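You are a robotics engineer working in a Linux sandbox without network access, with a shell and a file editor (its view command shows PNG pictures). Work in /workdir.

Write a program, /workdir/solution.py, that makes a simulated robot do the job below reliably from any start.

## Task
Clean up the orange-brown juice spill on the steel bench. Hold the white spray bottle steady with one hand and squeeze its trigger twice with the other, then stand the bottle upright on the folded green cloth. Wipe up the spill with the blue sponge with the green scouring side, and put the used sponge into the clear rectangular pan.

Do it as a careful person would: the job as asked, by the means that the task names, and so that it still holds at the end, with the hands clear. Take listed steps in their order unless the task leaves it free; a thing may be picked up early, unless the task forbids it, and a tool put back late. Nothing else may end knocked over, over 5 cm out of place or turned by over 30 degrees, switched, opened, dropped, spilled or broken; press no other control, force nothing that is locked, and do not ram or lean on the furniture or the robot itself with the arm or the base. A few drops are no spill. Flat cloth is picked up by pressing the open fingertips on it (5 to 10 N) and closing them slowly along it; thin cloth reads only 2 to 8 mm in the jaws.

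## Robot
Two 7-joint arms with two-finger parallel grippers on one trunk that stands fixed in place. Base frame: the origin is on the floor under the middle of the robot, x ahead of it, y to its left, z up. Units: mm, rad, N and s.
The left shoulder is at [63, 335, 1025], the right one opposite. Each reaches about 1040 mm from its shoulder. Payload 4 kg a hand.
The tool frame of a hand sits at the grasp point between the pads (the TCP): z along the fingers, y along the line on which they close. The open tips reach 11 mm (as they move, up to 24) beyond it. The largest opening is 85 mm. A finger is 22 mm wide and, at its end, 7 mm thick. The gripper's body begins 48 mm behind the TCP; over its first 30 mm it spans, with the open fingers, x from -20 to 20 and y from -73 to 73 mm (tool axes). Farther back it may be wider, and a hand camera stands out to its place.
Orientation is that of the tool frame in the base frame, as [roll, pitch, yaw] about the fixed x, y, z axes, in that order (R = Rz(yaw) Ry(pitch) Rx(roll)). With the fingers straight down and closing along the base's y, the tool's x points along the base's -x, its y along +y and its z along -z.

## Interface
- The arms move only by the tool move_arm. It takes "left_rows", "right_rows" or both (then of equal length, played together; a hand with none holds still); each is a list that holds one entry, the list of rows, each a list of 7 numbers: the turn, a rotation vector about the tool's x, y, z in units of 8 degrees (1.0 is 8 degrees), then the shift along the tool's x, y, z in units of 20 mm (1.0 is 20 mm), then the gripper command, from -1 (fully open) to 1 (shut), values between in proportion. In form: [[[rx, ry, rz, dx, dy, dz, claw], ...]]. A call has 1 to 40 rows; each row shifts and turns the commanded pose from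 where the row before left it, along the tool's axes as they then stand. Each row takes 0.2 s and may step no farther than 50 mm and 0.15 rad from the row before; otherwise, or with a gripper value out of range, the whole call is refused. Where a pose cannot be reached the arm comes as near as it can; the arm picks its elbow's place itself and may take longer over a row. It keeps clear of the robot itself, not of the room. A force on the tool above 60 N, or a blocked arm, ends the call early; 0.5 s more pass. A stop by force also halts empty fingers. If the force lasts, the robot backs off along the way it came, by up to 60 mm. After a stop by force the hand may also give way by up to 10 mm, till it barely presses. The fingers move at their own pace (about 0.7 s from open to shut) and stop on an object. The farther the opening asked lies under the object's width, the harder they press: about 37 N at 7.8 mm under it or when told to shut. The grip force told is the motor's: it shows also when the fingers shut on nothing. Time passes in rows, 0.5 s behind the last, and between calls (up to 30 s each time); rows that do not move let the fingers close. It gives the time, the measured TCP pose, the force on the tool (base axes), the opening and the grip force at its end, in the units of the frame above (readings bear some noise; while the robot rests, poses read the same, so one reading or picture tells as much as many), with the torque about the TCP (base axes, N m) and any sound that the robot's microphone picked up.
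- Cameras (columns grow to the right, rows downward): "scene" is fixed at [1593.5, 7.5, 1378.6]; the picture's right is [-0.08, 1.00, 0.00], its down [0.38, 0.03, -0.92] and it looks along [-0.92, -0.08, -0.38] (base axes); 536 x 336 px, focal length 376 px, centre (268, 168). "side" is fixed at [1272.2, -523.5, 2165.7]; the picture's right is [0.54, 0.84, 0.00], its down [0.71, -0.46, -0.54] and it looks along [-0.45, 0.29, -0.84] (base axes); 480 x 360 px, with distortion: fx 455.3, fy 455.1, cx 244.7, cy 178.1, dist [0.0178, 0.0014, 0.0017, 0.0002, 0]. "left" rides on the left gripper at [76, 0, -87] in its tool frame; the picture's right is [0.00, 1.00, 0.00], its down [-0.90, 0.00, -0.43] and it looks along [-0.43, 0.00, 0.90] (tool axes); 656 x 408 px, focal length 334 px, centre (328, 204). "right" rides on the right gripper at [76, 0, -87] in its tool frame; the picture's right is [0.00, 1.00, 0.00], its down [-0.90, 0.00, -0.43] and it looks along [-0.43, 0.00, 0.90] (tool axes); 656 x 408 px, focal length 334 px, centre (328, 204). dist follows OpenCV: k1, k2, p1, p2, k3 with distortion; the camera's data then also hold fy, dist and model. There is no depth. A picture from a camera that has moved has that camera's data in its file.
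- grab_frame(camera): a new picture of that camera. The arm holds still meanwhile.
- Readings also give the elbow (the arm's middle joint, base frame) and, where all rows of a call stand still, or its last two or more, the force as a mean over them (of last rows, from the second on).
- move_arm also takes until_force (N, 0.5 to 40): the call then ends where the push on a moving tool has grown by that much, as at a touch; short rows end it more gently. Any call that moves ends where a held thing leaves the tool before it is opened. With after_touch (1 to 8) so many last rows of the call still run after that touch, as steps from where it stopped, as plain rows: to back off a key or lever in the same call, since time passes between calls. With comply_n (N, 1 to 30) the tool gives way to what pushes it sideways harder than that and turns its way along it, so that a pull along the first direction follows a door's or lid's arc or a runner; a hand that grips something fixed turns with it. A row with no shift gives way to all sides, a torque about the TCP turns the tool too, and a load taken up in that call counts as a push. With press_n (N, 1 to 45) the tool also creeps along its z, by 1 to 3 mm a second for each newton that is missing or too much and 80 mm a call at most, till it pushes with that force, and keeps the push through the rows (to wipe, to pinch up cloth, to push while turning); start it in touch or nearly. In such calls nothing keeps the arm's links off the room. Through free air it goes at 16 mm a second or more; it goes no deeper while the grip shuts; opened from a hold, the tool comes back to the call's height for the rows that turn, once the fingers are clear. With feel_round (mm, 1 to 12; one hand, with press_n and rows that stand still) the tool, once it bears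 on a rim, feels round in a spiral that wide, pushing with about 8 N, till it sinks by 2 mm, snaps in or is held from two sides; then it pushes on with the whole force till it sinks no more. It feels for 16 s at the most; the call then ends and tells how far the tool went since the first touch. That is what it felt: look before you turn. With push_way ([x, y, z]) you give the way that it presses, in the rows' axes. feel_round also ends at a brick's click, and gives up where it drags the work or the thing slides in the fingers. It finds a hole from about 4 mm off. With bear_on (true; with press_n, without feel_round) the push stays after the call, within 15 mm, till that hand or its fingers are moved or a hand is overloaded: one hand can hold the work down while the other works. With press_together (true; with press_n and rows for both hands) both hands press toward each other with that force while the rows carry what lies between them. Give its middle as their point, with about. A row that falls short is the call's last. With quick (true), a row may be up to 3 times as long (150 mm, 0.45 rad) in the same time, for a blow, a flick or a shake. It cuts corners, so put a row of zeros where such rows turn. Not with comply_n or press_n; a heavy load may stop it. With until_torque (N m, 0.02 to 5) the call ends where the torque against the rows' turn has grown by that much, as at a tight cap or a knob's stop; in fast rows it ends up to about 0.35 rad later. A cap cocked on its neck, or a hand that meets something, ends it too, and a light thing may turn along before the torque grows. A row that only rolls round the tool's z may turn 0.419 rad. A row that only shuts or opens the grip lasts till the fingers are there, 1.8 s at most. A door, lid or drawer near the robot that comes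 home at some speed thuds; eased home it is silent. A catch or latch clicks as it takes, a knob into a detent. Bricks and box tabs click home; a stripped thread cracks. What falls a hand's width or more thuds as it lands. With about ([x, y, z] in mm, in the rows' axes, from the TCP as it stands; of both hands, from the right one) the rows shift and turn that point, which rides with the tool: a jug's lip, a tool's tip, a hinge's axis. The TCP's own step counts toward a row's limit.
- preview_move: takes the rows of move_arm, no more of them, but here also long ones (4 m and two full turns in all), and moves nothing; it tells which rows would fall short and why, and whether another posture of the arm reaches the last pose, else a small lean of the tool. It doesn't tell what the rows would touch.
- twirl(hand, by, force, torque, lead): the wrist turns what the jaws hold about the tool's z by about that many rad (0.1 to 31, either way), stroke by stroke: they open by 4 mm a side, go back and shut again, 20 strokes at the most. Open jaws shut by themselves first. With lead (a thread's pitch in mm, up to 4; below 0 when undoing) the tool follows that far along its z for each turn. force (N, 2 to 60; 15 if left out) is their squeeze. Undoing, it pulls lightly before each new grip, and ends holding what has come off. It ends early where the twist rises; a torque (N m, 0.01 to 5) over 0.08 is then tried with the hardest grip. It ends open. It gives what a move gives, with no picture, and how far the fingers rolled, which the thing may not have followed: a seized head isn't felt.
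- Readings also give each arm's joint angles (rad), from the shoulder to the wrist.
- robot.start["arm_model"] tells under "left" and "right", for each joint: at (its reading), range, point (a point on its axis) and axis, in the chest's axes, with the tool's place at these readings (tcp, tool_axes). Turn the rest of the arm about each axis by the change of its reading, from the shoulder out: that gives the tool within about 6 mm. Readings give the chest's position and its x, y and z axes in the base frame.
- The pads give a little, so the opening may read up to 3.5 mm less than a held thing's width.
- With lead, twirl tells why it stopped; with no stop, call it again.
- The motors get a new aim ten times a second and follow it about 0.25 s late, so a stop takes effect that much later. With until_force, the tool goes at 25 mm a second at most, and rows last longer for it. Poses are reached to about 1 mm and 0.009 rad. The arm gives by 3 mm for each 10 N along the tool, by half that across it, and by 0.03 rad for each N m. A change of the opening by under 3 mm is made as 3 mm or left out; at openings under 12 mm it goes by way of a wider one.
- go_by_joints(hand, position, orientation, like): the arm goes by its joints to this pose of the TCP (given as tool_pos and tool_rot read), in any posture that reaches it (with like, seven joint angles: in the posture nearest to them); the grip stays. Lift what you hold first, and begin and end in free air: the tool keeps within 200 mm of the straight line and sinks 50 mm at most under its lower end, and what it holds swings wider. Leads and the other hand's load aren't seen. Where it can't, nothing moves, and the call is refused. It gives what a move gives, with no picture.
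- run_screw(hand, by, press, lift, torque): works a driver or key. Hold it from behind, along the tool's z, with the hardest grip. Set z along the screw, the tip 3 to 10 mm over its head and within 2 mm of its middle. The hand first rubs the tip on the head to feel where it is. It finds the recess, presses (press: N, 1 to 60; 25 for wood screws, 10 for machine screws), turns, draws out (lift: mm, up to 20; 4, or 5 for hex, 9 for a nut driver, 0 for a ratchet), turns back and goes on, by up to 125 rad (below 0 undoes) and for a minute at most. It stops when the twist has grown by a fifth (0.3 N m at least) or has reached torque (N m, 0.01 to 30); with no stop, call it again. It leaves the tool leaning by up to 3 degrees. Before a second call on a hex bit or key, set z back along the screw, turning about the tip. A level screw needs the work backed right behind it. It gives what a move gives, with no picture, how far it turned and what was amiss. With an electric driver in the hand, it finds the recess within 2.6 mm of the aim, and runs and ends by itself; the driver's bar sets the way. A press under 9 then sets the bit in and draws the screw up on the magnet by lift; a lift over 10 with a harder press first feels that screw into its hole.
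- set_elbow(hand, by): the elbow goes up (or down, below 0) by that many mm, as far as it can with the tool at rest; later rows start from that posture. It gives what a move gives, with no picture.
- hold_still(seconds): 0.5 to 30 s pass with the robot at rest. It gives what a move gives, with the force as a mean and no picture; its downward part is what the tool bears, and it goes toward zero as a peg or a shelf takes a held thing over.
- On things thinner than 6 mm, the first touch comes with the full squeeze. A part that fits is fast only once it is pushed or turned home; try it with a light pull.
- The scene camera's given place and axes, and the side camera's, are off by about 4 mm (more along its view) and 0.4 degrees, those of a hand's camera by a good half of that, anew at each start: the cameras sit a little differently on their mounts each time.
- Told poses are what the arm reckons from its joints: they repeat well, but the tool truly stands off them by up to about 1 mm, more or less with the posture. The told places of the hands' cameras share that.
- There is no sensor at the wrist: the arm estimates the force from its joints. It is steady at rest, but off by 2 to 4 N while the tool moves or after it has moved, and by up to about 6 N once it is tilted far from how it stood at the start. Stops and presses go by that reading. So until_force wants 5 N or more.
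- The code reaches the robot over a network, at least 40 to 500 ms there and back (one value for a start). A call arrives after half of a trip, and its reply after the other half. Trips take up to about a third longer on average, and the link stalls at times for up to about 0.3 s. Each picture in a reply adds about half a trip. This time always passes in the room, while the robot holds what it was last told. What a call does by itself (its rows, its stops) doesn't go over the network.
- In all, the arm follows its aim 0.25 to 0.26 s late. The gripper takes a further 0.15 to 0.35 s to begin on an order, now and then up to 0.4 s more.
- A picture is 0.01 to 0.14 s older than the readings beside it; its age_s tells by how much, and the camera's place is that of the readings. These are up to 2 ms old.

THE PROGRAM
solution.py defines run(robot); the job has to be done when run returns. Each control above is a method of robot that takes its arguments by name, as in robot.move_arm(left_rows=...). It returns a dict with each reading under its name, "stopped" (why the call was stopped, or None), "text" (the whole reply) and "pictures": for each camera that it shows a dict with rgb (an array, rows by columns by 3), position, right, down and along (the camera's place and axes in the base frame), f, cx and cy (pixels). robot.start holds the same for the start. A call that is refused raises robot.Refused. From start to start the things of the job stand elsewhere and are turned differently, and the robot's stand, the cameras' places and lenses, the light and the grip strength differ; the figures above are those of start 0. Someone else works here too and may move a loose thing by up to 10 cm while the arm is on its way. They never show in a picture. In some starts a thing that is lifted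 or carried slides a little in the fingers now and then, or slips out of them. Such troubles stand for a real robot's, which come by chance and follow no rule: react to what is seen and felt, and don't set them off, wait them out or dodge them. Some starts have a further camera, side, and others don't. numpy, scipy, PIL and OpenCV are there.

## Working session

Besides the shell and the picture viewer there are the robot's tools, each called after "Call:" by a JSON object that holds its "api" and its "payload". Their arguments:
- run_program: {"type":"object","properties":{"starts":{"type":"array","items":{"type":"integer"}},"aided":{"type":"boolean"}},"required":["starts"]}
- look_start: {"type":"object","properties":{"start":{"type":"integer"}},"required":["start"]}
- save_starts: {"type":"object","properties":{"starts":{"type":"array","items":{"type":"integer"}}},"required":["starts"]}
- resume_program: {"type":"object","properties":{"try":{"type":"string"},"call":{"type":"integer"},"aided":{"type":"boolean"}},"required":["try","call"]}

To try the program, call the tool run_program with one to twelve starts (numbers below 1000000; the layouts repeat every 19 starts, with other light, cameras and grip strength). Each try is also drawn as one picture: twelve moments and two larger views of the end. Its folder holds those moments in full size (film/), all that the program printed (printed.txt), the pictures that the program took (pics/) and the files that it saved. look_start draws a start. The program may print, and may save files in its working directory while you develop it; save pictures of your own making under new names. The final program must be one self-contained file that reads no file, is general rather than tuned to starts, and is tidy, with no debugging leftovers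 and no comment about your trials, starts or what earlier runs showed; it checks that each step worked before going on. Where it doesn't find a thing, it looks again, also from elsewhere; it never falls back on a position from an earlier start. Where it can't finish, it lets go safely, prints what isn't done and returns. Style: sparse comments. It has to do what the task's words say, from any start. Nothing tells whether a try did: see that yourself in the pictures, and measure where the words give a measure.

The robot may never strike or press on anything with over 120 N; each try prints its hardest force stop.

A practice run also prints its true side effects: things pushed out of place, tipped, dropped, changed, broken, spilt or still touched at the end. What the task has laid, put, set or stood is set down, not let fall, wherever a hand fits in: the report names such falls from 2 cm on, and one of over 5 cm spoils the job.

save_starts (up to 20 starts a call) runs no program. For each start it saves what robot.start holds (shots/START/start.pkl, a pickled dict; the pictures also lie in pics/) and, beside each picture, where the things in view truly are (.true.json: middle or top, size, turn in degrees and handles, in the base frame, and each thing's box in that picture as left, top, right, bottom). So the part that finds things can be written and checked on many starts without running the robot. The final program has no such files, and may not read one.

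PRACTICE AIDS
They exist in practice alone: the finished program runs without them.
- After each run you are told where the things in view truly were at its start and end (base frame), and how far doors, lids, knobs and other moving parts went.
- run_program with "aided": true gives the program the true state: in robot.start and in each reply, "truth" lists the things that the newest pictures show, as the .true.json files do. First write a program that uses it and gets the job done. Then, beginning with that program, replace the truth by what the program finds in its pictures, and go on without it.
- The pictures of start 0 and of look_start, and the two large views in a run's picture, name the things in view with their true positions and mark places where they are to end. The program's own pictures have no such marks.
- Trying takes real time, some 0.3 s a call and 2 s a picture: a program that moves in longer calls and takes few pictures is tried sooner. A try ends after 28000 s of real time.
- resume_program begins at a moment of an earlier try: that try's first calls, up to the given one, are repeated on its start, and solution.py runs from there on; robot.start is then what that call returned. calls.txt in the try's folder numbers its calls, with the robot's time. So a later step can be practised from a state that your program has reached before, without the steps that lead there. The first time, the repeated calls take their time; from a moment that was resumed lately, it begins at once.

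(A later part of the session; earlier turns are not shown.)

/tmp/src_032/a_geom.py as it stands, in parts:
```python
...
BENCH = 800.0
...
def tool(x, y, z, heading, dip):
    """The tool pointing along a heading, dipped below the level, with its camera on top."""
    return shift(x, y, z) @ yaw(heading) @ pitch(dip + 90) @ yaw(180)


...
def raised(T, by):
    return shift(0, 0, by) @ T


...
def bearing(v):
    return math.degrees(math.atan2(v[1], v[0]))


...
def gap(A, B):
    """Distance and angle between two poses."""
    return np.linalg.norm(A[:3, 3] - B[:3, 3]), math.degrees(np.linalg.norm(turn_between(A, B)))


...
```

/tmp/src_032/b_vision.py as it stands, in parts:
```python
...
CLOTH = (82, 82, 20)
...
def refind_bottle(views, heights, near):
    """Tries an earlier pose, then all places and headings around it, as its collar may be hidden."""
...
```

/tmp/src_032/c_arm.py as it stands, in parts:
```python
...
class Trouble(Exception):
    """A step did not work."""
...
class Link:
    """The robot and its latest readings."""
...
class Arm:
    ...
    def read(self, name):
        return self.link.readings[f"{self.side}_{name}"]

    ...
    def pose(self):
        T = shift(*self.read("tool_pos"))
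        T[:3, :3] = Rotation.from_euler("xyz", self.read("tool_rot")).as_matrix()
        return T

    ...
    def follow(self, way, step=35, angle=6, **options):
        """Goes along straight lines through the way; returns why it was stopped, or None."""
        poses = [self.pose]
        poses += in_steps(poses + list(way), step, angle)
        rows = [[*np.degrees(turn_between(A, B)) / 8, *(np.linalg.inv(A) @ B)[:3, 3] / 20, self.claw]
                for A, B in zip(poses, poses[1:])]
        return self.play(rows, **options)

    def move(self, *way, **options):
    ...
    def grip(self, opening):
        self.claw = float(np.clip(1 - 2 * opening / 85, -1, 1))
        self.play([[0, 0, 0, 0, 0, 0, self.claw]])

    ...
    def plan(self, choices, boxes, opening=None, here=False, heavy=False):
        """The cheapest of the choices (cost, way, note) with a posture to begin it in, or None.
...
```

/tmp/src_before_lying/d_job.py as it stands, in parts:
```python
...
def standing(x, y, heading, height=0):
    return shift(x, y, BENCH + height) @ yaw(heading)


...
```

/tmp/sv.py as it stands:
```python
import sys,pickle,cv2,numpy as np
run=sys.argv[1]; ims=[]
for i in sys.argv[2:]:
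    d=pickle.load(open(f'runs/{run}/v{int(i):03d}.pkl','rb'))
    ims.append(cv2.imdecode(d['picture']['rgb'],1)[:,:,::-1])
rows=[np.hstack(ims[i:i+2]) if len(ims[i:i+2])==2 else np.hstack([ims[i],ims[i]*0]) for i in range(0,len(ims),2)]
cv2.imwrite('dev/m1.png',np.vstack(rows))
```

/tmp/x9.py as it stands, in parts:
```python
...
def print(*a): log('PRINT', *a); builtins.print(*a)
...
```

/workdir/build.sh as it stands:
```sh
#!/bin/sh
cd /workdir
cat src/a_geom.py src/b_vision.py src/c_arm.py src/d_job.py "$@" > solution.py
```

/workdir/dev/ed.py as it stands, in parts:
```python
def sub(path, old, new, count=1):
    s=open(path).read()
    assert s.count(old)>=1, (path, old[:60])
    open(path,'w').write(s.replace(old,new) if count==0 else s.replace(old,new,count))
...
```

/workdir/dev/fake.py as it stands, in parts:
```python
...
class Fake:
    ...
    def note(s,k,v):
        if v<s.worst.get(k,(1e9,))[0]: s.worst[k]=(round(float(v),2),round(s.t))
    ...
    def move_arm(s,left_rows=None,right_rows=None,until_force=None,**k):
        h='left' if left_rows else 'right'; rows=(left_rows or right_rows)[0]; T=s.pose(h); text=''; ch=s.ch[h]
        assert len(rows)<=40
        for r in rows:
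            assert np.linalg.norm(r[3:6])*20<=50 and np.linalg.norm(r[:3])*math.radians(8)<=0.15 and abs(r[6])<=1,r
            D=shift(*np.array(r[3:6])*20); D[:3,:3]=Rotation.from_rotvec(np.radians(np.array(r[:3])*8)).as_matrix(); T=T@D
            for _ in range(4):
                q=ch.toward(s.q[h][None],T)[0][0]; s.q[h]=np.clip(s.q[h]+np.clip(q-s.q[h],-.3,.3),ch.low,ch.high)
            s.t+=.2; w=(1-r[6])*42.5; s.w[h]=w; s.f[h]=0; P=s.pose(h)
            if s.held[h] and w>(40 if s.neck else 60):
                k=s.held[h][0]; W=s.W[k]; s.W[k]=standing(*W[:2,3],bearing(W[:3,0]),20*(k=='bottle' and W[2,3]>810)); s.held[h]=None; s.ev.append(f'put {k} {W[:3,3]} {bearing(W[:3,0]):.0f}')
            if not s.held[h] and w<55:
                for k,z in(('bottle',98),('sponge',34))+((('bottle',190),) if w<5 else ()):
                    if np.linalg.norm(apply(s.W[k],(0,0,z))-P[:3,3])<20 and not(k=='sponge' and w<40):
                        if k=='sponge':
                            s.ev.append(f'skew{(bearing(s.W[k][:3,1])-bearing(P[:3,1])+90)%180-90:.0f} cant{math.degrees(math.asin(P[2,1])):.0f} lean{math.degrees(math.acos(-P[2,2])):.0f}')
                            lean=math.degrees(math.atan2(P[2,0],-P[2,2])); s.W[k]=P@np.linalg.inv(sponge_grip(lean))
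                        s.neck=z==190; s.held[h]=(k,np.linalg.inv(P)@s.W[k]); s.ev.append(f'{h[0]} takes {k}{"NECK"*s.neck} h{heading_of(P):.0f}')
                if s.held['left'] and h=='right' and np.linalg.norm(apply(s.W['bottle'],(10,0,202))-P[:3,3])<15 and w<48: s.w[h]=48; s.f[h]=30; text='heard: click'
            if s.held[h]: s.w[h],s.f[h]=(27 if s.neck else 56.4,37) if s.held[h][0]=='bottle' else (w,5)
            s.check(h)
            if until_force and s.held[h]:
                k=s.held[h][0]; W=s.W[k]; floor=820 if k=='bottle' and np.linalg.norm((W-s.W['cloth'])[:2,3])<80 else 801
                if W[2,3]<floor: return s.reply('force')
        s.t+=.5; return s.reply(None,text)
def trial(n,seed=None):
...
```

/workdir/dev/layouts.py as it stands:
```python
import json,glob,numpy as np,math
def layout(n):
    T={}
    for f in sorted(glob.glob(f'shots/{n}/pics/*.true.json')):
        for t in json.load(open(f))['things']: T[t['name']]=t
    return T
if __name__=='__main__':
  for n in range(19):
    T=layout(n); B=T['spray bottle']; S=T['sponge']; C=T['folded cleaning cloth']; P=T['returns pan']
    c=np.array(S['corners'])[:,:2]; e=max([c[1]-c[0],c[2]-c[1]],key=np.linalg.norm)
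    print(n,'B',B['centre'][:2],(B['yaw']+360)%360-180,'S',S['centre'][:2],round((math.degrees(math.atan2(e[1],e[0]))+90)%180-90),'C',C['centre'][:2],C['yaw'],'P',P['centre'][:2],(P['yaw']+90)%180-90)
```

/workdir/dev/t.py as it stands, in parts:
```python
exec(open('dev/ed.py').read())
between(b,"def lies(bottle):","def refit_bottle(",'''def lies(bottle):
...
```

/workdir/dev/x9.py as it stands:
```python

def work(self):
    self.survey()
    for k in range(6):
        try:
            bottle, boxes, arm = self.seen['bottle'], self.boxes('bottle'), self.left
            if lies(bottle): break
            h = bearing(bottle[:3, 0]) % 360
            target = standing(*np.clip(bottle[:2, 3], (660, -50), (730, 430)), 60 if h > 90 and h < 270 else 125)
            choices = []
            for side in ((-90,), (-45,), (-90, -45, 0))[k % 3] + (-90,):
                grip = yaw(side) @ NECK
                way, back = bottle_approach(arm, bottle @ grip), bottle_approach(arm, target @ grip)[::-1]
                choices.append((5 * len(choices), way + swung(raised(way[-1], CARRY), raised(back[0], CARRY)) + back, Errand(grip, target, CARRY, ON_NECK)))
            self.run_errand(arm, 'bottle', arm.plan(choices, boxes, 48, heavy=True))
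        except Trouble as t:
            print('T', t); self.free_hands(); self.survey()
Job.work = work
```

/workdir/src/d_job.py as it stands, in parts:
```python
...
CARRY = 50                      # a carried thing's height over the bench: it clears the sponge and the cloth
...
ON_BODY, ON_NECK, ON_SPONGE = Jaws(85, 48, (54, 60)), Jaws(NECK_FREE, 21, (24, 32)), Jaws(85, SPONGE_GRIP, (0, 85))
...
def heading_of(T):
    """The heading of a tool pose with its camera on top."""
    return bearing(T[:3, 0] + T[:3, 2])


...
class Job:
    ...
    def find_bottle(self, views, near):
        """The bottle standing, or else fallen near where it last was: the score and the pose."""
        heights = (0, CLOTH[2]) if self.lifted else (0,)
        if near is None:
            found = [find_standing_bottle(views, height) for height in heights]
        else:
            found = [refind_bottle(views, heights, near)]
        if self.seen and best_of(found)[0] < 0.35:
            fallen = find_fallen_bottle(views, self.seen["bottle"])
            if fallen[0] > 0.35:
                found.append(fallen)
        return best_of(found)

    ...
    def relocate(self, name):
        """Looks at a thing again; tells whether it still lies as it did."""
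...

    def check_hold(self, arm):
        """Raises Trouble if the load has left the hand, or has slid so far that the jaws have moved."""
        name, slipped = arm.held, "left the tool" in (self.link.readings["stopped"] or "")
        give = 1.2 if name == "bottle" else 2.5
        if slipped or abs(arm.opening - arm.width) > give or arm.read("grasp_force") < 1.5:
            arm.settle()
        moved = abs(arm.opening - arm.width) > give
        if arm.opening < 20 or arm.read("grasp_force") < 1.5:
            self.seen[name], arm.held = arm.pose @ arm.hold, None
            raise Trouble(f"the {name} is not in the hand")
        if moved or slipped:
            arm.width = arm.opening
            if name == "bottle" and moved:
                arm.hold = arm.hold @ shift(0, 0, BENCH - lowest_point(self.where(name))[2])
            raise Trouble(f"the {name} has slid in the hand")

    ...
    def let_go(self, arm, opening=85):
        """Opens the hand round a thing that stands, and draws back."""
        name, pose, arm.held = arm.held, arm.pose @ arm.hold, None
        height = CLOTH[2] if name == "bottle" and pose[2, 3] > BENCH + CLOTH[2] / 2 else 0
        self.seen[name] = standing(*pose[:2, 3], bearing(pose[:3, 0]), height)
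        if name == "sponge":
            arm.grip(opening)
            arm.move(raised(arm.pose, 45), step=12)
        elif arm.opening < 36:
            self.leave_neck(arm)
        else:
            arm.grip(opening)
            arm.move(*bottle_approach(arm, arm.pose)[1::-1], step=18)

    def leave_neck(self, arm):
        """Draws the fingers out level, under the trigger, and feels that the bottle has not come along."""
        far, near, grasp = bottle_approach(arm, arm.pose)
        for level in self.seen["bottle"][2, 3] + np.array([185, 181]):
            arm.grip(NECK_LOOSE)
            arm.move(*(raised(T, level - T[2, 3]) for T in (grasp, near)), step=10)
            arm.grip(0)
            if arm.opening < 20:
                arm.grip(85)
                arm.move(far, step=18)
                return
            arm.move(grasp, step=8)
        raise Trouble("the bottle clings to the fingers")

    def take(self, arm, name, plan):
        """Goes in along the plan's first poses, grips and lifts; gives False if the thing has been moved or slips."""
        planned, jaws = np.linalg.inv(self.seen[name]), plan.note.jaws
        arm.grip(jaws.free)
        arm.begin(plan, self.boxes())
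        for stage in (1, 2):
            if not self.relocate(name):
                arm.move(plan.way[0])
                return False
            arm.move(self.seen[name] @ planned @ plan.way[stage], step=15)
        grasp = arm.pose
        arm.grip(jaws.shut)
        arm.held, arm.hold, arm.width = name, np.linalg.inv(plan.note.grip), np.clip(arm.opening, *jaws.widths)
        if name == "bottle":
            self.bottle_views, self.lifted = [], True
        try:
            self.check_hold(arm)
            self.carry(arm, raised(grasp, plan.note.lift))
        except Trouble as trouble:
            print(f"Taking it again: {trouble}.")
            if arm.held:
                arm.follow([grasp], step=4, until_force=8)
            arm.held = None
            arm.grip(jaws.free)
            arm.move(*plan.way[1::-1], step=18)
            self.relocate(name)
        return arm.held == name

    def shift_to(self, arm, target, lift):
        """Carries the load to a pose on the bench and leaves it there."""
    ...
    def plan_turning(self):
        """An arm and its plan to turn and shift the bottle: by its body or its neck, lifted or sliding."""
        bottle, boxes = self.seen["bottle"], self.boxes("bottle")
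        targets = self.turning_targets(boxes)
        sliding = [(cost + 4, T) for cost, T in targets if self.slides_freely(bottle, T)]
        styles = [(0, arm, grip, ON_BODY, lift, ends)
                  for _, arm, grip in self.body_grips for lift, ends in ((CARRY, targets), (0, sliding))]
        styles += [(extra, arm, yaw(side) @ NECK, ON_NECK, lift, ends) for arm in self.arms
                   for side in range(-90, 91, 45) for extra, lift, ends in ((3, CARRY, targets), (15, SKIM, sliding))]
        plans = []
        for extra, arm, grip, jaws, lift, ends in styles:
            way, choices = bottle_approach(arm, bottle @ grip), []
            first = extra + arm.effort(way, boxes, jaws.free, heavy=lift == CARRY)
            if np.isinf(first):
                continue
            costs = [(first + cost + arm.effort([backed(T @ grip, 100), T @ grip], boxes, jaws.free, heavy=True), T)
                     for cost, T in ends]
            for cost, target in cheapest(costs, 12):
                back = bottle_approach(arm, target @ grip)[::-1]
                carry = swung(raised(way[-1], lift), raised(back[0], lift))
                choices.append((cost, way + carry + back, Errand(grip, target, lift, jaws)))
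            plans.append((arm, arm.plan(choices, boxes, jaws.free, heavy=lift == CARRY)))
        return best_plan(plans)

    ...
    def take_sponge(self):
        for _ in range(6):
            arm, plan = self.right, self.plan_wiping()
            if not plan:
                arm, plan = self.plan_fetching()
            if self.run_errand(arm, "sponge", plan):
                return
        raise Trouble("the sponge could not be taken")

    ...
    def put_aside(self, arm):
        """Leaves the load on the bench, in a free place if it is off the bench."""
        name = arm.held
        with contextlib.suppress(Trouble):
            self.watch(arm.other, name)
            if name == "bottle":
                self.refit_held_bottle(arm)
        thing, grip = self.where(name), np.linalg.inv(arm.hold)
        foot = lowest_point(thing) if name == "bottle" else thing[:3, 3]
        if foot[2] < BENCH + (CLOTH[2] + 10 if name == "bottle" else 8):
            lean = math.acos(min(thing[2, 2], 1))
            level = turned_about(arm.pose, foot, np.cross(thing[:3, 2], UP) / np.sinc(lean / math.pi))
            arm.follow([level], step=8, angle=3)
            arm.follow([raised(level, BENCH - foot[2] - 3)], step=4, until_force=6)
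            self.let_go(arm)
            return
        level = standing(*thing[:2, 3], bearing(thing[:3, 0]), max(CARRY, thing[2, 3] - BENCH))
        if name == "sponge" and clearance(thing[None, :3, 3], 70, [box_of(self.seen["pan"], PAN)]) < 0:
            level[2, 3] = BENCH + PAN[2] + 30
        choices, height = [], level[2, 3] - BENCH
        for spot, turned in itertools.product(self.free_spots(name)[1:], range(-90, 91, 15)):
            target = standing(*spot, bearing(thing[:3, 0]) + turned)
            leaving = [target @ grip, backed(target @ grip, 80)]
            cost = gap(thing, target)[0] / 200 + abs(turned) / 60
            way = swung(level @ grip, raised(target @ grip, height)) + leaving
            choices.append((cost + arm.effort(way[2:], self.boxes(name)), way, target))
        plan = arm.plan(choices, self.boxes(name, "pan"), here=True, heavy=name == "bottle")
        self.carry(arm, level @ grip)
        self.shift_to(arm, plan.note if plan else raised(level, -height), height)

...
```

```bash
cd /workdir && n=$(grep -n "^  147 " runs/048_start100/log.txt | cut -d: -f1); sed -n "$((n-4)),$((n+26))p" runs/048_start100/log.txt | cut -c1-190; python3 /tmp/sv.py 048_start100 $(ls runs/048_start100/v*.pkl | tail -2 | sed 's/.*v0*//; s/.pkl//')
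```

```text
    SEE refind_bottle bottle v[40, 41] q0.54 at [732.7 433.  800. ] 122 err 5.3 -2.9 (0.1s)
    SEE refit_bottle bottle v[36, 37, 38, 39, 40, 41] q0.44 at [728.7 430.  800. ] 122 err 1.2 -3.4 (0.1s)
  145 t319.1 mo7 l [728 429 989] F[ 2 -1  2] w48.0 g0.1 
  146 t320.3 mo1 l [728 430 990] F[2 0 3] w30.3 g29.1 
  147 t322.2 mo7 l [ 728  429 1038] F[ 3 -1 -6] w31.5 g32.8 | bottle [728 434 976] y-54 t3 lev1329 
> shift_to left
  148 t330.0 mo32 l [ 729  429 1040] F[ 3 -1 -8] w32.4 g32.6 | bottle [730 431 957] y-118 t2 lev1449 
  149 t331.4 ho r [ 470 -380 1200] F[-2  1 -1] w0.0 g26.6 
PRINT T the bottle has slid in the hand
> free_hands
> put_aside left
  150 t332.2 mo1 r [ 470 -380 1200] F[-1  1 -1] w0.0 g26.0 
    SEE refit_bottle bottle v[42] q0.24 at [735.3 425.1 823.9] 60 err 8.3 -1.8 (0.0s)
    SEE find_held_bottle bottle v[42] q0.24 at [744.8 438.1 821.9] 67 err 21.7 4.7 (0.4s)
  152 t333.6 mo1 l [ 728  428 1039] F[ 4 -2 -6] w32.4 g32.7 lev1447 
  153 t334.4 mo1 l [ 728  430 1037] F[ 4 -1 -6] w32.4 g32.5 | bottle [729 432 954] y-118 t3 lev1450 
> let_go left
  154 t335.6 mo1 l [ 728  430 1036] F[ 4 -1 -6] w42.9 g0.1 | bottle [723 420 951] y-123 t10 
  155 t339.3 mo16 l [641 479 986] F[ 5 -3 -4] w43.5 g0.1 | bottle [648 465 928] y-140 t31 
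  156 t341.2 mo1 l [641 478 987] F[ 3 -4  2] w35.1 g27.1 
  157 t344.8 mo14 l [ 728  430 1035] F[ 4 -2 -8] w33.9 g21.1 | bottle [685 438 952] y-148 t16 
  158 t346.0 mo1 l [ 729  430 1034] F[ 4 -2 -6] w44.4 g1.7 | bottle [694 441 951] y-140 t14 
  159 t349.8 mo16 l [639 479 982] F[ 4 -3 -3] w43.5 g0.1 | bottle [628 475 933] y-145 t24 
  160 t351.9 mo1 l [640 478 986] F[ 2 -4  4] w36.9 g20.7 | bottle [632 477 934] y-144 t22 
  161 t356.2 mo15 l [ 728  430 1033] F[ 3 -2 -6] w29.7 g20.3 | bottle [713 444 975] y-142 t5 
  162 t357.0 mo1 l [ 728  430 1037] F[ 4 -2 -7] w29.7 g19.7 | bottle [713 442 978] y-142 t6 
Traceback (most recent call last):
  File "solution.py", line 1916, in work
    self.run_errand(arm, 'bottle', arm.plan(choices, boxes, 48, heavy=True))
    ~~~~~~~~~~~~~~~^^^^^^^^^^^^^^^^^^^^^^^^^^^^^^^^^^^^^^^^^^^^^^^^^^^^^^^^^
  File "solution.py", line 1347, in run_errand
```

View /workdir/runs/048_start100/film.png

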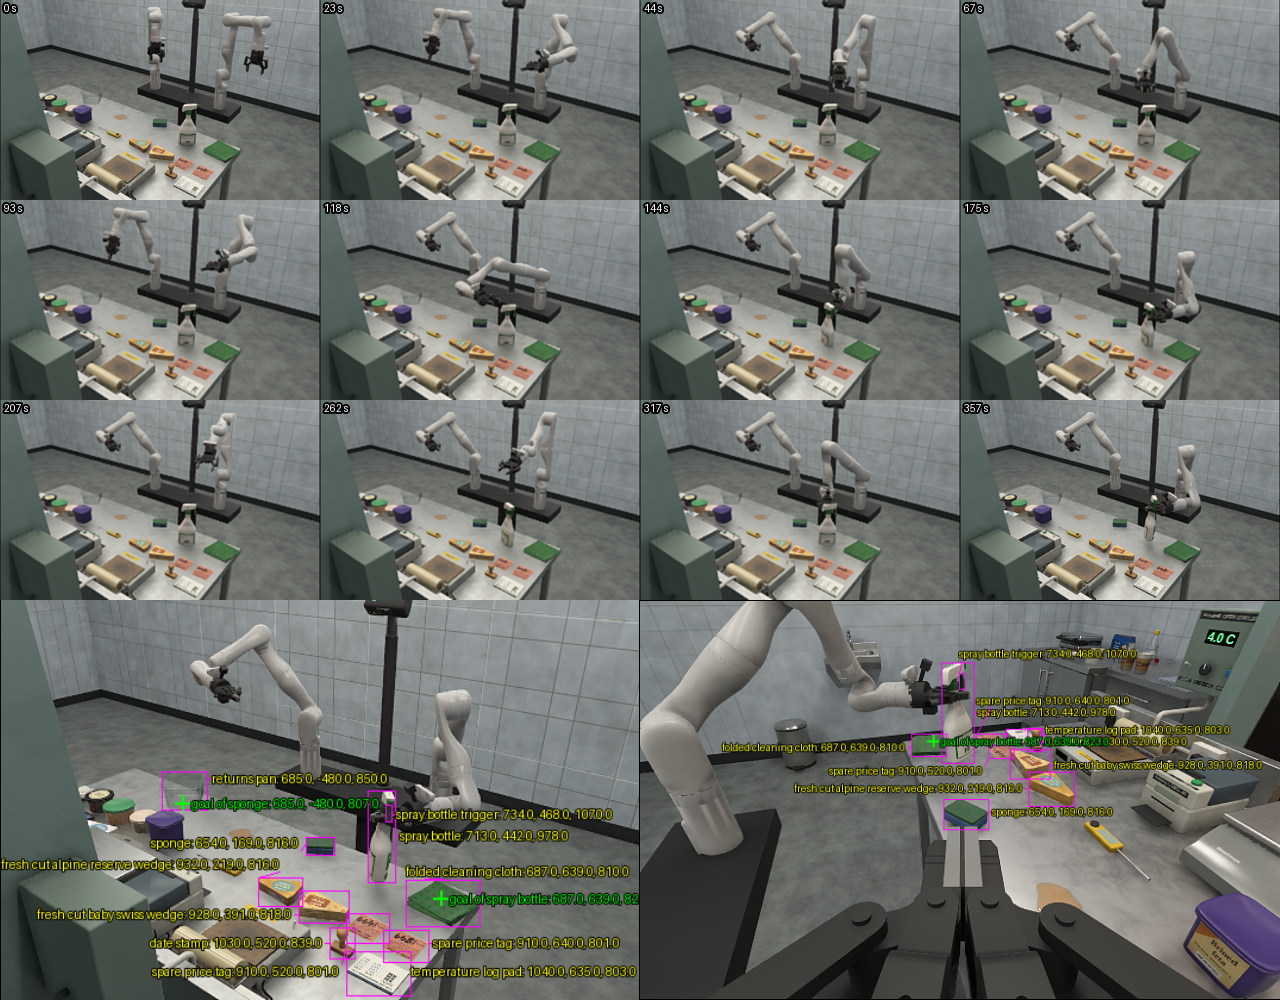

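```bash
cd /workdir && python3 - <<'E'
exec(open('dev/ed.py').read())
sub(d,"""        height = CLOTH[2] if name == "bottle" and pose[2, 3] > BENCH + CLOTH[2] / 2 else 0
        self.seen[name] = standing(*pose[:2, 3], bearing(pose[:3, 0]), height)
""","""        on_cloth = all(np.abs((np.linalg.inv(self.seen["cloth"]) @ pose)[:2, 3]) < CLOTH[:2])
        self.seen[name] = standing(*pose[:2, 3], bearing(pose[:3, 0]), CLOTH[2] * on_cloth)
""")
sub(d,"""            arm.move(grasp, step=8)
        raise Trouble("the bottle clings""","""            arm.move(grasp, step=8)
        arm.held, arm.width = "bottle", arm.opening
        raise Trouble("the bottle clings""")
sub(d,"""            if arm.held:
                arm.follow([grasp], step=4, until_force=8)
            arm.held = None
            arm.grip(jaws.free)
            arm.move(*plan.way[1::-1], step=18)
            self.relocate(name)
""","""            if arm.held:
                self.feel_down(arm, grasp)
                self.let_go(arm)
            else:
                arm.grip(jaws.free)
                arm.move(plan.way[1], step=18)
            arm.move(plan.way[0], step=18)
            self.relocate(name)
""")
sub(d,"""            arm.follow([raised(level, BENCH - foot[2] - 3)], step=4, until_force=6)
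""","""            self.feel_down(arm, raised(level, -CARRY))
""")
sub(d,"""    def check_hold(self, arm):
""","""    def feel_down(self, arm, lowest):
        \"\"\"Lowers a load that has slid by an unknown way; a second push makes sure of the touch.\"\"\"
        for _ in range(2):
            arm.follow([raised(lowest, -5)], step=4, until_force=8 if arm.held == "bottle" else 5)

    def check_hold(self, arm):
""")
E
grep -n "^CLOTH\|CLOTH =\|SPONGE, CLOTH" src/*.py; grep -n "def put_aside" -A20 src/d_job.py; cat dev/spy.py dev/x9.py > /tmp/x9.py; sed -i 's/range(6)/range(8)/' /tmp/x9.py; ./build.sh /tmp/x9.py
```

```text
src/b_vision.py:6:CLOTH = (82, 82, 20)
750:    def put_aside(self, arm):
751-        """Leaves the load on the bench, in a free place if it is off the bench."""
752-        name = arm.held
753-        with contextlib.suppress(Trouble):
754-            self.watch(arm.other, name)
755-            if name == "bottle":
756-                self.refit_held_bottle(arm)
757-        thing, grip = self.where(name), np.linalg.inv(arm.hold)
758-        foot = lowest_point(thing) if name == "bottle" else thing[:3, 3]
759-        if foot[2] < BENCH + (CLOTH[2] + 10 if name == "bottle" else 8):
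760-            lean = math.acos(min(thing[2, 2], 1))
761-            level = turned_about(arm.pose, foot, np.cross(thing[:3, 2], UP) / np.sinc(lean / math.pi))
762-            arm.follow([level], step=8, angle=3)
763-            self.feel_down(arm, raised(level, -CARRY))
764-            self.let_go(arm)
765-            return
766-        level = standing(*thing[:2, 3], bearing(thing[:3, 0]), max(CARRY, thing[2, 3] - BENCH))
767-        if name == "sponge" and clearance(thing[None, :3, 3], 70, [box_of(self.seen["pan"], PAN)]) < 0:
768-            level[2, 3] = BENCH + PAN[2] + 30
769-        choices, height = [], level[2, 3] - BENCH
770-        for spot, turned in itertools.product(self.free_spots(name)[1:], range(-90, 91, 15)):
```

Call:
{"api": "run_program", "payload": {"starts": [100,81,119], "aided": true}}

```text
start 100: the program ran to its end; ended at 430 s after 200 calls; force stops 0; side effects: sponge was laid on the spill, not wiped over it; picture: runs/049_start100/film.png
truly, at the start (base frame, mm): spray bottle middle [732.0, 436.0, 935.0], turned -52.0 degrees; spray bottle trigger middle [709.0, 465.0, 1025.0], turned to -0.0 degrees (shut 0.0, open 20.0); folded cleaning cloth middle [687.0, 639.0, 810.0], turned 80.0 degrees; sponge middle [654.0, 169.0, 816.0]; returns pan middle [685.0, -480.0, 850.0], turned 36.0 degrees
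truly, at the end (base frame, mm): spray bottle middle [727.0, 432.0, 935.0], turned -54.0 degrees; spray bottle trigger middle [706.0, 462.0, 1025.0], turned to -0.0 degrees (shut 0.0, open 20.0); folded cleaning cloth middle [687.0, 639.0, 810.0], turned 80.0 degrees; sponge middle [654.0, 169.0, 816.0]; returns pan middle [685.0, -480.0, 850.0], turned 36.0 degrees
truly, parts that move: spray bottle trigger turns from 0 (shut) to 20 (open) degrees: -0 at the start, -0 to -0 on the way, -0 at the end; sealer switch turns from -22 (shut) to 22 (open) degrees: -22 at the start, -22 to -22 on the way, -22 at the end; thermometer button slides from 0 (shut) to 3 (open) mm: -0 at the start, -0 to -0 on the way, -0 at the end

start 81: the program ran to its end; ended at 416 s after 184 calls; force stops 0; side effects: sponge was laid on the spill, not wiped over it; picture: runs/049_start81/film.png
truly, at the start (base frame, mm): spray bottle middle [731.0, 436.0, 935.0], turned -52.0 degrees; spray bottle trigger middle [709.0, 465.0, 1025.0], turned to -0.0 degrees (shut 0.0, open 20.0); folded cleaning cloth middle [687.0, 639.0, 810.0], turned 80.0 degrees; sponge middle [654.0, 169.0, 816.0]; returns pan middle [685.0, -480.0, 850.0], turned 37.0 degrees
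truly, at the end (base frame, mm): spray bottle middle [734.0, 427.0, 935.0], turned -118.0 degrees; spray bottle trigger middle [751.0, 460.0, 1025.0], turned to -0.0 degrees (shut 0.0, open 20.0); folded cleaning cloth middle [687.0, 639.0, 810.0], turned 80.0 degrees; sponge middle [654.0, 169.0, 816.0]; returns pan middle [685.0, -480.0, 850.0], turned 37.0 degrees
truly, parts that move: spray bottle trigger turns from 0 (shut) to 20 (open) degrees: -0 at the start, -0 to -0 on the way, -0 at the end; sealer switch turns from -22 (shut) to 22 (open) degrees: -22 at the start, -22 to -22 on the way, -22 at the end; thermometer button slides from 0 (shut) to 3 (open) mm: -0 at the start, -0 to -0 on the way, -0 at the end
T there is no free way for the left arm

start 119: the program ran to its end; ended at 536 s after 194 calls; force stops 0; side effects: sponge was laid on the spill, not wiped over it; picture: runs/049_start119/film.png
truly, at the start (base frame, mm): spray bottle middle [732.0, 436.0, 935.0], turned -52.0 degrees; spray bottle trigger middle [709.0, 465.0, 1025.0], turned to -0.0 degrees (shut 0.0, open 20.0); folded cleaning cloth middle [687.0, 639.0, 810.0], turned 80.0 degrees; sponge middle [654.0, 169.0, 816.0]; returns pan middle [685.0, -480.0, 850.0], turned 36.0 degrees
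truly, at the end (base frame, mm): spray bottle middle [734.0, 435.0, 935.0], turned -116.0 degrees; spray bottle trigger middle [750.0, 467.0, 1025.0], turned to -0.0 degrees (shut 0.0, open 20.0); folded cleaning cloth middle [687.0, 639.0, 810.0], turned 80.0 degrees; sponge middle [654.0, 169.0, 816.0]; returns pan middle [685.0, -480.0, 850.0], turned 36.0 degrees
truly, parts that move: spray bottle trigger turns from 0 (shut) to 20 (open) degrees: -0 at the start, -0 to -0 on the way, -0 at the end; sealer switch turns from -22 (shut) to 22 (open) degrees: -22 at the start, -22 to -22 on the way, -22 at the end; thermometer button slides from 0 (shut) to 3 (open) mm: -0 at the start, -0 to -0 on the way, -0 at the end
T the bottle is not where it was
```

```bash
cd /workdir && for s in 81 119; do n=$(grep -n "PRINT" runs/049_start$s/log.txt | head -1 | cut -d: -f1); sed -n "$((n-10)),$((n+4))p" runs/049_start$s/log.txt | cut -c1-170; echo; done; for s in 100 81 119; do grep -c "bottle \[[0-9 ]* 97[0-9]\]" runs/049_start$s/log.txt; done
cat > dev/x7.py <<'E'

import types
np.set_printoptions(precision=1, suppress=True, linewidth=200)
def run(robot):
    link = Link.__new__(Link); link.robot = robot; link.readings = dict(robot.start)
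    arm = Arm.__new__(Arm); arm.link, arm.side, arm.claw = link, 'left', 1 - 42 / 85
    arm.chain = types.SimpleNamespace(strain=lambda T: 0)
    _call = link.call
    def call(name, **k):
        r = _call(name, **k); o = ''
        for t in r.get('truth') or []:
            if t['name'] == 'spray bottle': o = f"bottle {t['centre']} y{t['yaw']} t{t['tilt']}"
        print(r['t'], arm.pose[:3, 3], np.array(arm.read('contact_force')), arm.opening, o, (r['stopped'] or '')[:60]); return r
    link.call = call
    job = Job.__new__(Job); job.link = link; job.seen = {'cloth': standing(687, 639, 80)}
    arm.held, arm.hold = 'bottle', np.linalg.inv(arm.pose) @ standing(729, 430, 60)
    job.feel_down(arm, raised(arm.pose, -CARRY))
    job.let_go(arm)
    link.call('hold_still', seconds=2)
E
./build.sh dev/x7.py
```

```text
  27 t72.5 mo1 l [644 481 985] F[-1 -1 -5] w0.0 g32.1 
  28 t74.3 mo1 l [644 481 985] F[-1 -1 -5] w84.8 g0.1 
  29 t76.4 mo7 l [ 610  501 1101] F[-1  0 -5] w84.8 g0.1 
    SEE refind_bottle bottle v[8, 9] q0.50 at [733.5 426.7 800. ] 66 err 3.1 5.7 (0.1s)
    SEE refit_bottle bottle v[8, 9] q0.50 at [733.5 426.7 800. ] 66 err 3.1 5.7 (0.1s)
  32 t80.2 go l [ 689  458 1161] F[-1 -1 -5] w84.8 g0.0 
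  33 t86.0 go l [ 470  380 1200] F[-2  1 -2] w84.8 g0.1 
  34 t86.9 mo1 r [ 470 -380 1200] F[ 1 -3  3] w0.0 g32.6 
> take left bottle
  35 t88.3 mo1 l [ 470  380 1200] F[-2  1 -2] w48.0 g0.0 
PRINT T there is no free way for the left arm
> free_hands
> survey
  36 t90.3 mo6 l [ 651  280 1200] F[0 0 0] w48.0 g0.0 
  37 t92.3 mo1 l [ 651  280 1200] F[ 0  0 -1] w0.0 g30.1 

    SEE refit_bottle bottle v[26, 27] q0.51 at [732.  430.9 800. ] 122 err 2.0 -1.2 (0.0s)
  104 t280.9 go l [ 662  346 1132] F[-3  1  1] w85.2 g0.0 
  105 t286.3 go l [ 470  380 1200] F[-1  1  0] w85.2 g0.1 
  106 t287.6 mo1 r [ 470 -380 1200] F[0 0 2] w0.0 g31.2 
> take left bottle
  107 t289.4 mo1 l [ 470  380 1200] F[-1  1  0] w48.4 g0.0 
  108 t294.2 go l [ 801  377 1384] F[-4  1  4] w48.4 g0.2 
  109 t299.0 go l [ 700  295 1101] F[-2  1  3] w48.4 g0.1 
    SEE refind_bottle bottle v[28, 29] q0.28 at [731.5 429.9 800. ] 120 err 3.1 -2.7 (1.1s)
    SEE find_fallen_bottle bottle v[28, 29] q0.18 LYING centre [741.3 103.1 829. ] true [732.0, 434.0, 935.0] axis 148 up [0.74, 0.0] (4.0s)
PRINT T the bottle is not where it was
> free_hands
> survey
  112 t310.5 mo17 l [ 650  281 1200] F[0 2 0] w48.4 g0.1 
  113 t312.9 mo1 l [ 650  280 1200] F[-1  2  0] w0.0 g31.8 

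0
0
0
```

Call:
{"api": "resume_program", "payload": {"try": "048_start100", "call": 149, "aided": true}}

```text
start 100: the program ran to its end; ended at 349 s after 8 calls; force stops 0; side effects: sponge was laid on the spill, not wiped over it; picture: runs/050_start100/film.png
truly, at the start (base frame, mm): spray bottle middle [732.0, 436.0, 935.0], turned -52.0 degrees; spray bottle trigger middle [709.0, 465.0, 1025.0], turned to -0.0 degrees (shut 0.0, open 20.0); folded cleaning cloth middle [687.0, 639.0, 810.0], turned 80.0 degrees; sponge middle [654.0, 169.0, 816.0]; returns pan middle [685.0, -480.0, 850.0], turned 36.0 degrees
truly, at the end (base frame, mm): spray bottle middle [733.0, 426.0, 935.0], turned -120.0 degrees; spray bottle trigger middle [752.0, 458.0, 1025.0], turned to -0.0 degrees (shut 0.0, open 20.0); folded cleaning cloth middle [687.0, 639.0, 810.0], turned 80.0 degrees; sponge middle [654.0, 169.0, 816.0]; returns pan middle [685.0, -480.0, 850.0], turned 36.0 degrees; spare price tag middle [910.0, 520.0, 801.0], turned -90.0 degrees
truly, parts that move: spray bottle trigger turns from 0 (shut) to 20 (open) degrees: -0 at the start, -0 to -0 on the way, -0 at the end
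333.6 [ 729.3  428.4 1018.3] [ 4.7 -1.5 -1. ] 32.4 bottle [730.0, 431.0, 936.0] y-118.0 t2 stopped in row 8 (left hand): the force on the tool changed 
334.8 [ 729.6  428.3 1018.3] [ 4.3 -1.4 -0.4] 32.4 bottle [730.0, 431.0, 936.0] y-118.0 t2 stopped in row 3 (left hand): the force on the tool changed 
336.5 [ 729.6  428.  1016.7] [ 4.  -1.6 -2. ] 42.9 bottle [730.0, 431.0, 936.0] y-120.0 t2 
340.7 [642.3 479.4 984.5] [ 4.4 -2.1  1.5] 44.1 bottle [733.0, 426.0, 935.0] y-120.0 t0 
342.1 [642.6 478.9 984.9] [ 3.8 -2.   1.7] 0.0 bottle [733.0, 426.0, 935.0] y-120.0 t0 
343.7 [642.5 478.7 985. ] [ 4.  -1.9  1.8] 85.2 bottle [733.0, 426.0, 935.0] y-120.0 t0 
346.1 [ 607.1  499.2 1131.8] [ 4.7 -1.2  0. ] 85.2 bottle [733.0, 426.0, 935.0] y-120.0 t0 
348.6 [ 607.3  499.1 1131.5] [ 4.8 -1.6 -0.2] 85.2 bottle [733.0, 426.0, 935.0] y-120.0 t0
```

```bash
cd /workdir && grep -n "def best_of" -A4 src/*.py; grep -n "def refind_bottle" -A16 src/b_vision.py; python3 - <<'E'
exec(open('dev/ed.py').read())
sub(d,"""            found = [refind_bottle(views, heights, near)]
""","""            score, pose = refind_bottle(views, heights, near)
            found = [(score + 0.08 * (max(gap(pose, near)) < 10), pose)]       # in its old place it needs less proof
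""")
E
awk 'length>120' src/*.py; python3 dev/fake.py $(seq 0 18) 2>&1 | grep -A1 "^4/\|^5/\|^6/\|^12/\| of \|\['\|{" | cut -c1-200
```

```text
src/a_geom.py:112:def best_of(found):
src/a_geom.py-113-    """The pair (score, result) with the highest score."""
src/a_geom.py-114-    return max(found, key=lambda f: f[0])
src/a_geom.py-115-
src/a_geom.py-116-
504:def refind_bottle(views, heights, near):
505-    """Tries an earlier pose, then all places and headings around it, as its collar may be hidden."""
506-    kept = refit_bottle(views, near)
507-    if kept[0] > 0.45 and gap(kept[1], near)[0] < 10:
508-        return kept
509-    poses = [shift(x, y, 0) @ spun(near, angle) for x, y in itertools.product(range(-112, 113, 14), repeat=2)
510-             for angle in range(-60, 61, 30) if math.hypot(x, y) < 115]
511-    shifted = refit_best(views, BottleFit(views, near, 0.3, 150).scored(poses))
512-    return best_of([kept, shifted] + [find_standing_bottle(views, height, near) for height in heights])
513-
514-
515-def find_held_bottle(views, hand, pose):
516-    """Tries the ways in which the bottle may have slid and pivoted between the fingers."""
517-    def pivot(T, about):
518-        return hand @ about @ np.linalg.inv(hand) @ T
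519-
520-    moves = held_moves(hand) + [lambda T, d: pivot(T, roll(d / 2)), lambda T, d: pivot(T, yaw(d / 2))]
4/None b(628,-21,120) s(794,29,98) c(693,552,119) p(702,-556,-165) cpu82 t526 ['Taking it again: the bottle is not in the hand.', 'Taking it again: the bottle is not in the hand.', 'Taking it again: t
      s-; t6.6; s-; t5.6; s-; t5.6; s-; t5.6; s-; t5.6; s-; t5.6; s-; t5.6; s-; t5.6
5/None b(732,436,128) s(654,169,122) c(687,639,80) p(685,-480,36) cpu73 t618 ['Taking it again: the bottle is not in the hand.', 'Taking it again: the bottle is not in the hand.', 'Taking it again: th
      s-; t5.5; s-; t5.3; s-; t5.3; s-; t5.3; s-; t5.3; s-; t5.3; s-; t5.3; s-; t5.3
6/None b(656,220,150) s(720,-81,-108) c(725,437,101) p(743,-568,-72) cpu103 t815 ['Taking it again: the bottle is not in the hand.', 'Taking it again: the bottle is not in the hand.', 'Taking it again
      s-; t8.9; s-; t8.8; s-; t8.8; s-; t8.8; s-; t8.8; s-; t8.8; s-; t8.8; s-; t8.8
--
12/None b(727,185,116) s(755,51,148) c(739,473,-22) p(653,-509,-107) cpu14 t234  
      s-; t5.2; l takes bottle h-64; put bottle [630. 130. 798.] 90; s-; t1.3; r takes bottle h90; put bottle [670. 170. 798.] 60; s5.1; l takes bottle h60; put bottle [739.  473.  817.1] -45; skew-15
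--
16 of 19
```

```bash
cd /workdir && sed -i "s/((('bottle',190),) if w<5 else ())/((('bottle',190),) if w<25 else ())/" dev/fake.py && grep -c "w<25" dev/fake.py && grep -n "needs less proof" src/d_job.py && python3 dev/fake.py 4 5 6 12 2>&1 | cut -c1-230
```

```text
1
148:            found = [(score + 0.08 * (max(gap(pose, near)) < 10), pose)]       # in its old place it needs less proof
4/None b(628,-21,120) s(794,29,98) c(693,552,119) p(702,-556,-165) cpu11 t261  
      s-; t6.6; r takes bottleNECK h75; put bottle [681.5 105.1 797.5] 45; s4.8; l takes bottle h45; put bottle [693.  552.  817.1] -30; skew-10 cant-0 lean45; l takes sponge h-72; put sponge [681.5  65.1 798. ] -0; skew-0 cant-0 
5/None b(732,436,128) s(654,169,122) c(687,639,80) p(685,-480,36) cpu11 t260  
      s-; t5.5; l takes bottleNECK h38; put bottle [759.4 437.3 797.5] 75; s3.5; l takes bottle h75; put bottle [687. 639. 818.] -15; skew-0 cant-0 lean25; l takes sponge h-58; put sponge [679.4 117.3 798. ] 30; skew0 cant-0 lean2
6/None b(656,220,150) s(720,-81,-108) c(725,437,101) p(743,-568,-72) cpu8 t229  
      s-; t8.9; l takes bottleNECK h60; put bottle [679.7 219.5 797.5] 45; s3.5; l takes bottle h45; put bottle [725. 437. 818.] -45; skew0 cant0 lean34; r takes sponge h72; put sponge [ 743.  -568.   806.4] -20
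12/None b(727,185,116) s(755,51,148) c(739,473,-22) p(653,-509,-107) cpu14 t234  
      s-; t5.2; l takes bottle h-64; put bottle [630. 130. 798.] 90; s-; t1.3; r takes bottle h90; put bottle [670. 170. 798.] 60; s5.1; l takes bottle h60; put bottle [739.  473.  817.1] -45; skew-15 cant-0 lean34; r takes sponge
4 of 4
```

```bash
cd /workdir && sed -i 's/((3, CARRY, targets), (15, SKIM, sliding))/((2, CARRY, targets), (15, SKIM, sliding))/' src/d_job.py && python3 dev/fake.py $(seq 0 18) 2>&1 | grep -v "^[0-9]*/None.* t[0-9]*  $" | sed 's/; skew.*//' | cut -c1-200; time python3 dev/fake.py r 0 40 2>&1 | cut -c1-260
```

```text
      s1.2; l takes bottle h-106; put bottle [713. 416. 818.] -45
      s1.3; l takes bottle h-88; put bottle [772. 398. 818.] -45
      s-; t1.2; r takes bottle h65; put bottle [725.2  60.2 797.5] 45; s4.4; l takes bottle h45; put bottle [680. 477. 818.] -30
      s-; t2.8; r takes bottle h6; put bottle [649. 229. 798.] 30; s4.4; l takes bottle h30; put bottle [671.  434.  817.1] -45
      s-; t5.6; r takes bottleNECK h75; put bottle [681.5 105.1 797.5] 45; s4.8; l takes bottle h45; put bottle [693.  552.  817.1] -30
      s-; t4.5; l takes bottleNECK h38; put bottle [759.4 437.3 797.5] 75; s3.5; l takes bottle h75; put bottle [687. 639. 818.] -15
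      s-; t7.9; l takes bottleNECK h60; put bottle [679.7 219.5 797.5] 45; s3.5; l takes bottle h45; put bottle [725. 437. 818.] -45
      s-; t1.5; r takes bottle h74; put bottle [679.7  62.3 798. ] -90; s0.7; l takes bottle h-90; put bottle [723. 428. 818.] -45
      s-; t2.5; r takes bottle h-6; put bottle [628.2 176.5 798. ] 30; s4.7; l takes bottle h30; put bottle [684. 352. 818.] -45
      s-; t9.5; r takes bottle h21; put bottle [629.7 189.3 798. ] 30; s4.7; l takes bottle h30; put bottle [657. 541. 818.] -45
      s-; t13.2SLIDE; r takes bottle h67; put bottle [781.  -58.  796.7] 0; s2.9; l takes bottle h0; put bottle [735. 324. 818.] -45
      s2.8; l takes bottle h-57; put bottle [667.  572.  817.1] -45
      s-; t5.2; l takes bottle h-64; put bottle [630. 130. 798.] 90; s-; t1.3; r takes bottle h90; put bottle [670. 170. 798.] 60; s5.1; l takes bottle h60; put bottle [739.  473.  817.1] -45
      s5.9; l takes bottle h-19; put bottle [712. 431. 818.] -45
      s1.4; l takes bottle h-58; put bottle [752. 441. 818.] -45
      s4.0; l takes bottle h32; put bottle [662. 345. 818.] -45
      s-; t5.3; r takes bottle h-22; put bottle [610. 162. 798.] -90; s0.7; l takes bottle h-90; put bottle [653. 515. 818.] -45
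      s-; t4.7; l takes bottleNECK h-64; put bottle [768.  130.  797.5] -75; s1.3; l takes bottle h-75; put bottle [706. 317. 818.] -60
      s-; t0.9; r takes bottle h71; put bottle [688.  50. 798.] -90; s0.9; l takes bottle h-90; put bottle [673.  318.  817.1] -60
19 of 19
40 of 40
real	2m8.178s
user	4m7.507s
sys	0m0.117s
```

```bash
cd /workdir && cat > /tmp/t12.py <<'E'
import sys
sys.argv=['x']
src=open('dev/fake.py').read().split("if __name__")[0]
exec(src)
_bp=best_plan
def best_plan(plans):
    plans=list(plans)
    for arm,p in plans:
        if p and p.note.jaws is not ON_SPONGE and p.cost<9: sys.__stdout__.write(f"  {arm.side} {'NECK' if p.note.jaws is ON_NECK else 'body'} h{heading_of(p.way[2]):.0f} {p.cost:.1f} -> {p.note.target[:2,3]} {bearing(p.note.target[:3,0]):.0f}\n")
    sys.__stdout__.write('--\n')
    return _bp(plans)
for dip in (4,-1.5,-3):
    NECK=tool(0,0,189,0,dip); print('dip',dip); trial(12)
E
python3 /tmp/t12.py
```

```text
dip 4
  left body h-64 5.2 -> [630. 130.] 90
  left NECK h26 4.0 -> [727. 185.] 45
  right NECK h26 8.7 -> [630. 130.] 60
  right NECK h71 6.4 -> [670. 170.] 60
--
dip -1.5
  left body h-64 5.2 -> [630. 130.] 90
  left NECK h26 5.0 -> [727. 185.] 45
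  right NECK h71 6.8 -> [670. 170.] 60
--
dip -3
  left body h-64 5.2 -> [630. 130.] 90
  left NECK h26 5.3 -> [727. 185.] 45
  right NECK h71 6.9 -> [670. 170.] 60
--
  right body h90 2.0 -> [670. 170.] 60
  right body h90 6.0 -> [670. 170.] 60
  right body h90 1.3 -> [670. 170.] 60
  right body h90 5.3 -> [670. 170.] 60
  left NECK h45 6.7 -> [710. -70.] -15
  right NECK h45 5.4 -> [670. 170.] 60
  right NECK h90 4.0 -> [670. 170.] 60
--
```

```bash
cd /workdir && sed -i 's/((2, CARRY, targets), (15, SKIM, sliding))/((1.5, CARRY, targets), (15, SKIM, sliding))/' src/d_job.py && awk 'length>120' src/*.py; python3 dev/fake.py $(seq 0 18) 2>&1 | grep -B1 "NECK\| of " | sed 's/; skew.*//' | cut -c1-170; ./build.sh dev/spy.py
```

```text
4/None b(628,-21,120) s(794,29,98) c(693,552,119) p(702,-556,-165) cpu11 t261  
      s-; t5.1; r takes bottleNECK h75; put bottle [681.5 105.1 797.5] 45; s4.8; l takes bottle h45; put bottle [693.  552.  817.1] -30
5/None b(732,436,128) s(654,169,122) c(687,639,80) p(685,-480,36) cpu11 t260  
      s-; t4.0; l takes bottleNECK h38; put bottle [759.4 437.3 797.5] 75; s3.5; l takes bottle h75; put bottle [687. 639. 818.] -15
6/None b(656,220,150) s(720,-81,-108) c(725,437,101) p(743,-568,-72) cpu8 t229  
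      s-; t7.4; l takes bottleNECK h60; put bottle [679.7 219.5 797.5] 45; s3.5; l takes bottle h45; put bottle [725. 437. 818.] -45
--
12/None b(727,185,116) s(755,51,148) c(739,473,-22) p(653,-509,-107) cpu8 t224  
      s-; t4.8; l takes bottleNECK h26; put bottle [727.  185.  797.5] 45; s3.4; l takes bottle h45; put bottle [739.  473.  817.1] -45
--
17/None b(750,147,-154) s(863,-15,-114) c(706,317,-4) p(767,-427,-89) cpu5 t211  
      s-; t4.2; l takes bottleNECK h-64; put bottle [768.  130.  797.5] -75; s1.3; l takes bottle h-75; put bottle [706. 317. 818.] -60
--
      s-; t0.9; r takes bottle h71; put bottle [688.  50. 798.] -90; s0.9; l takes bottle h-90; put bottle [673.  318.  817.1] -60
19 of 19
```

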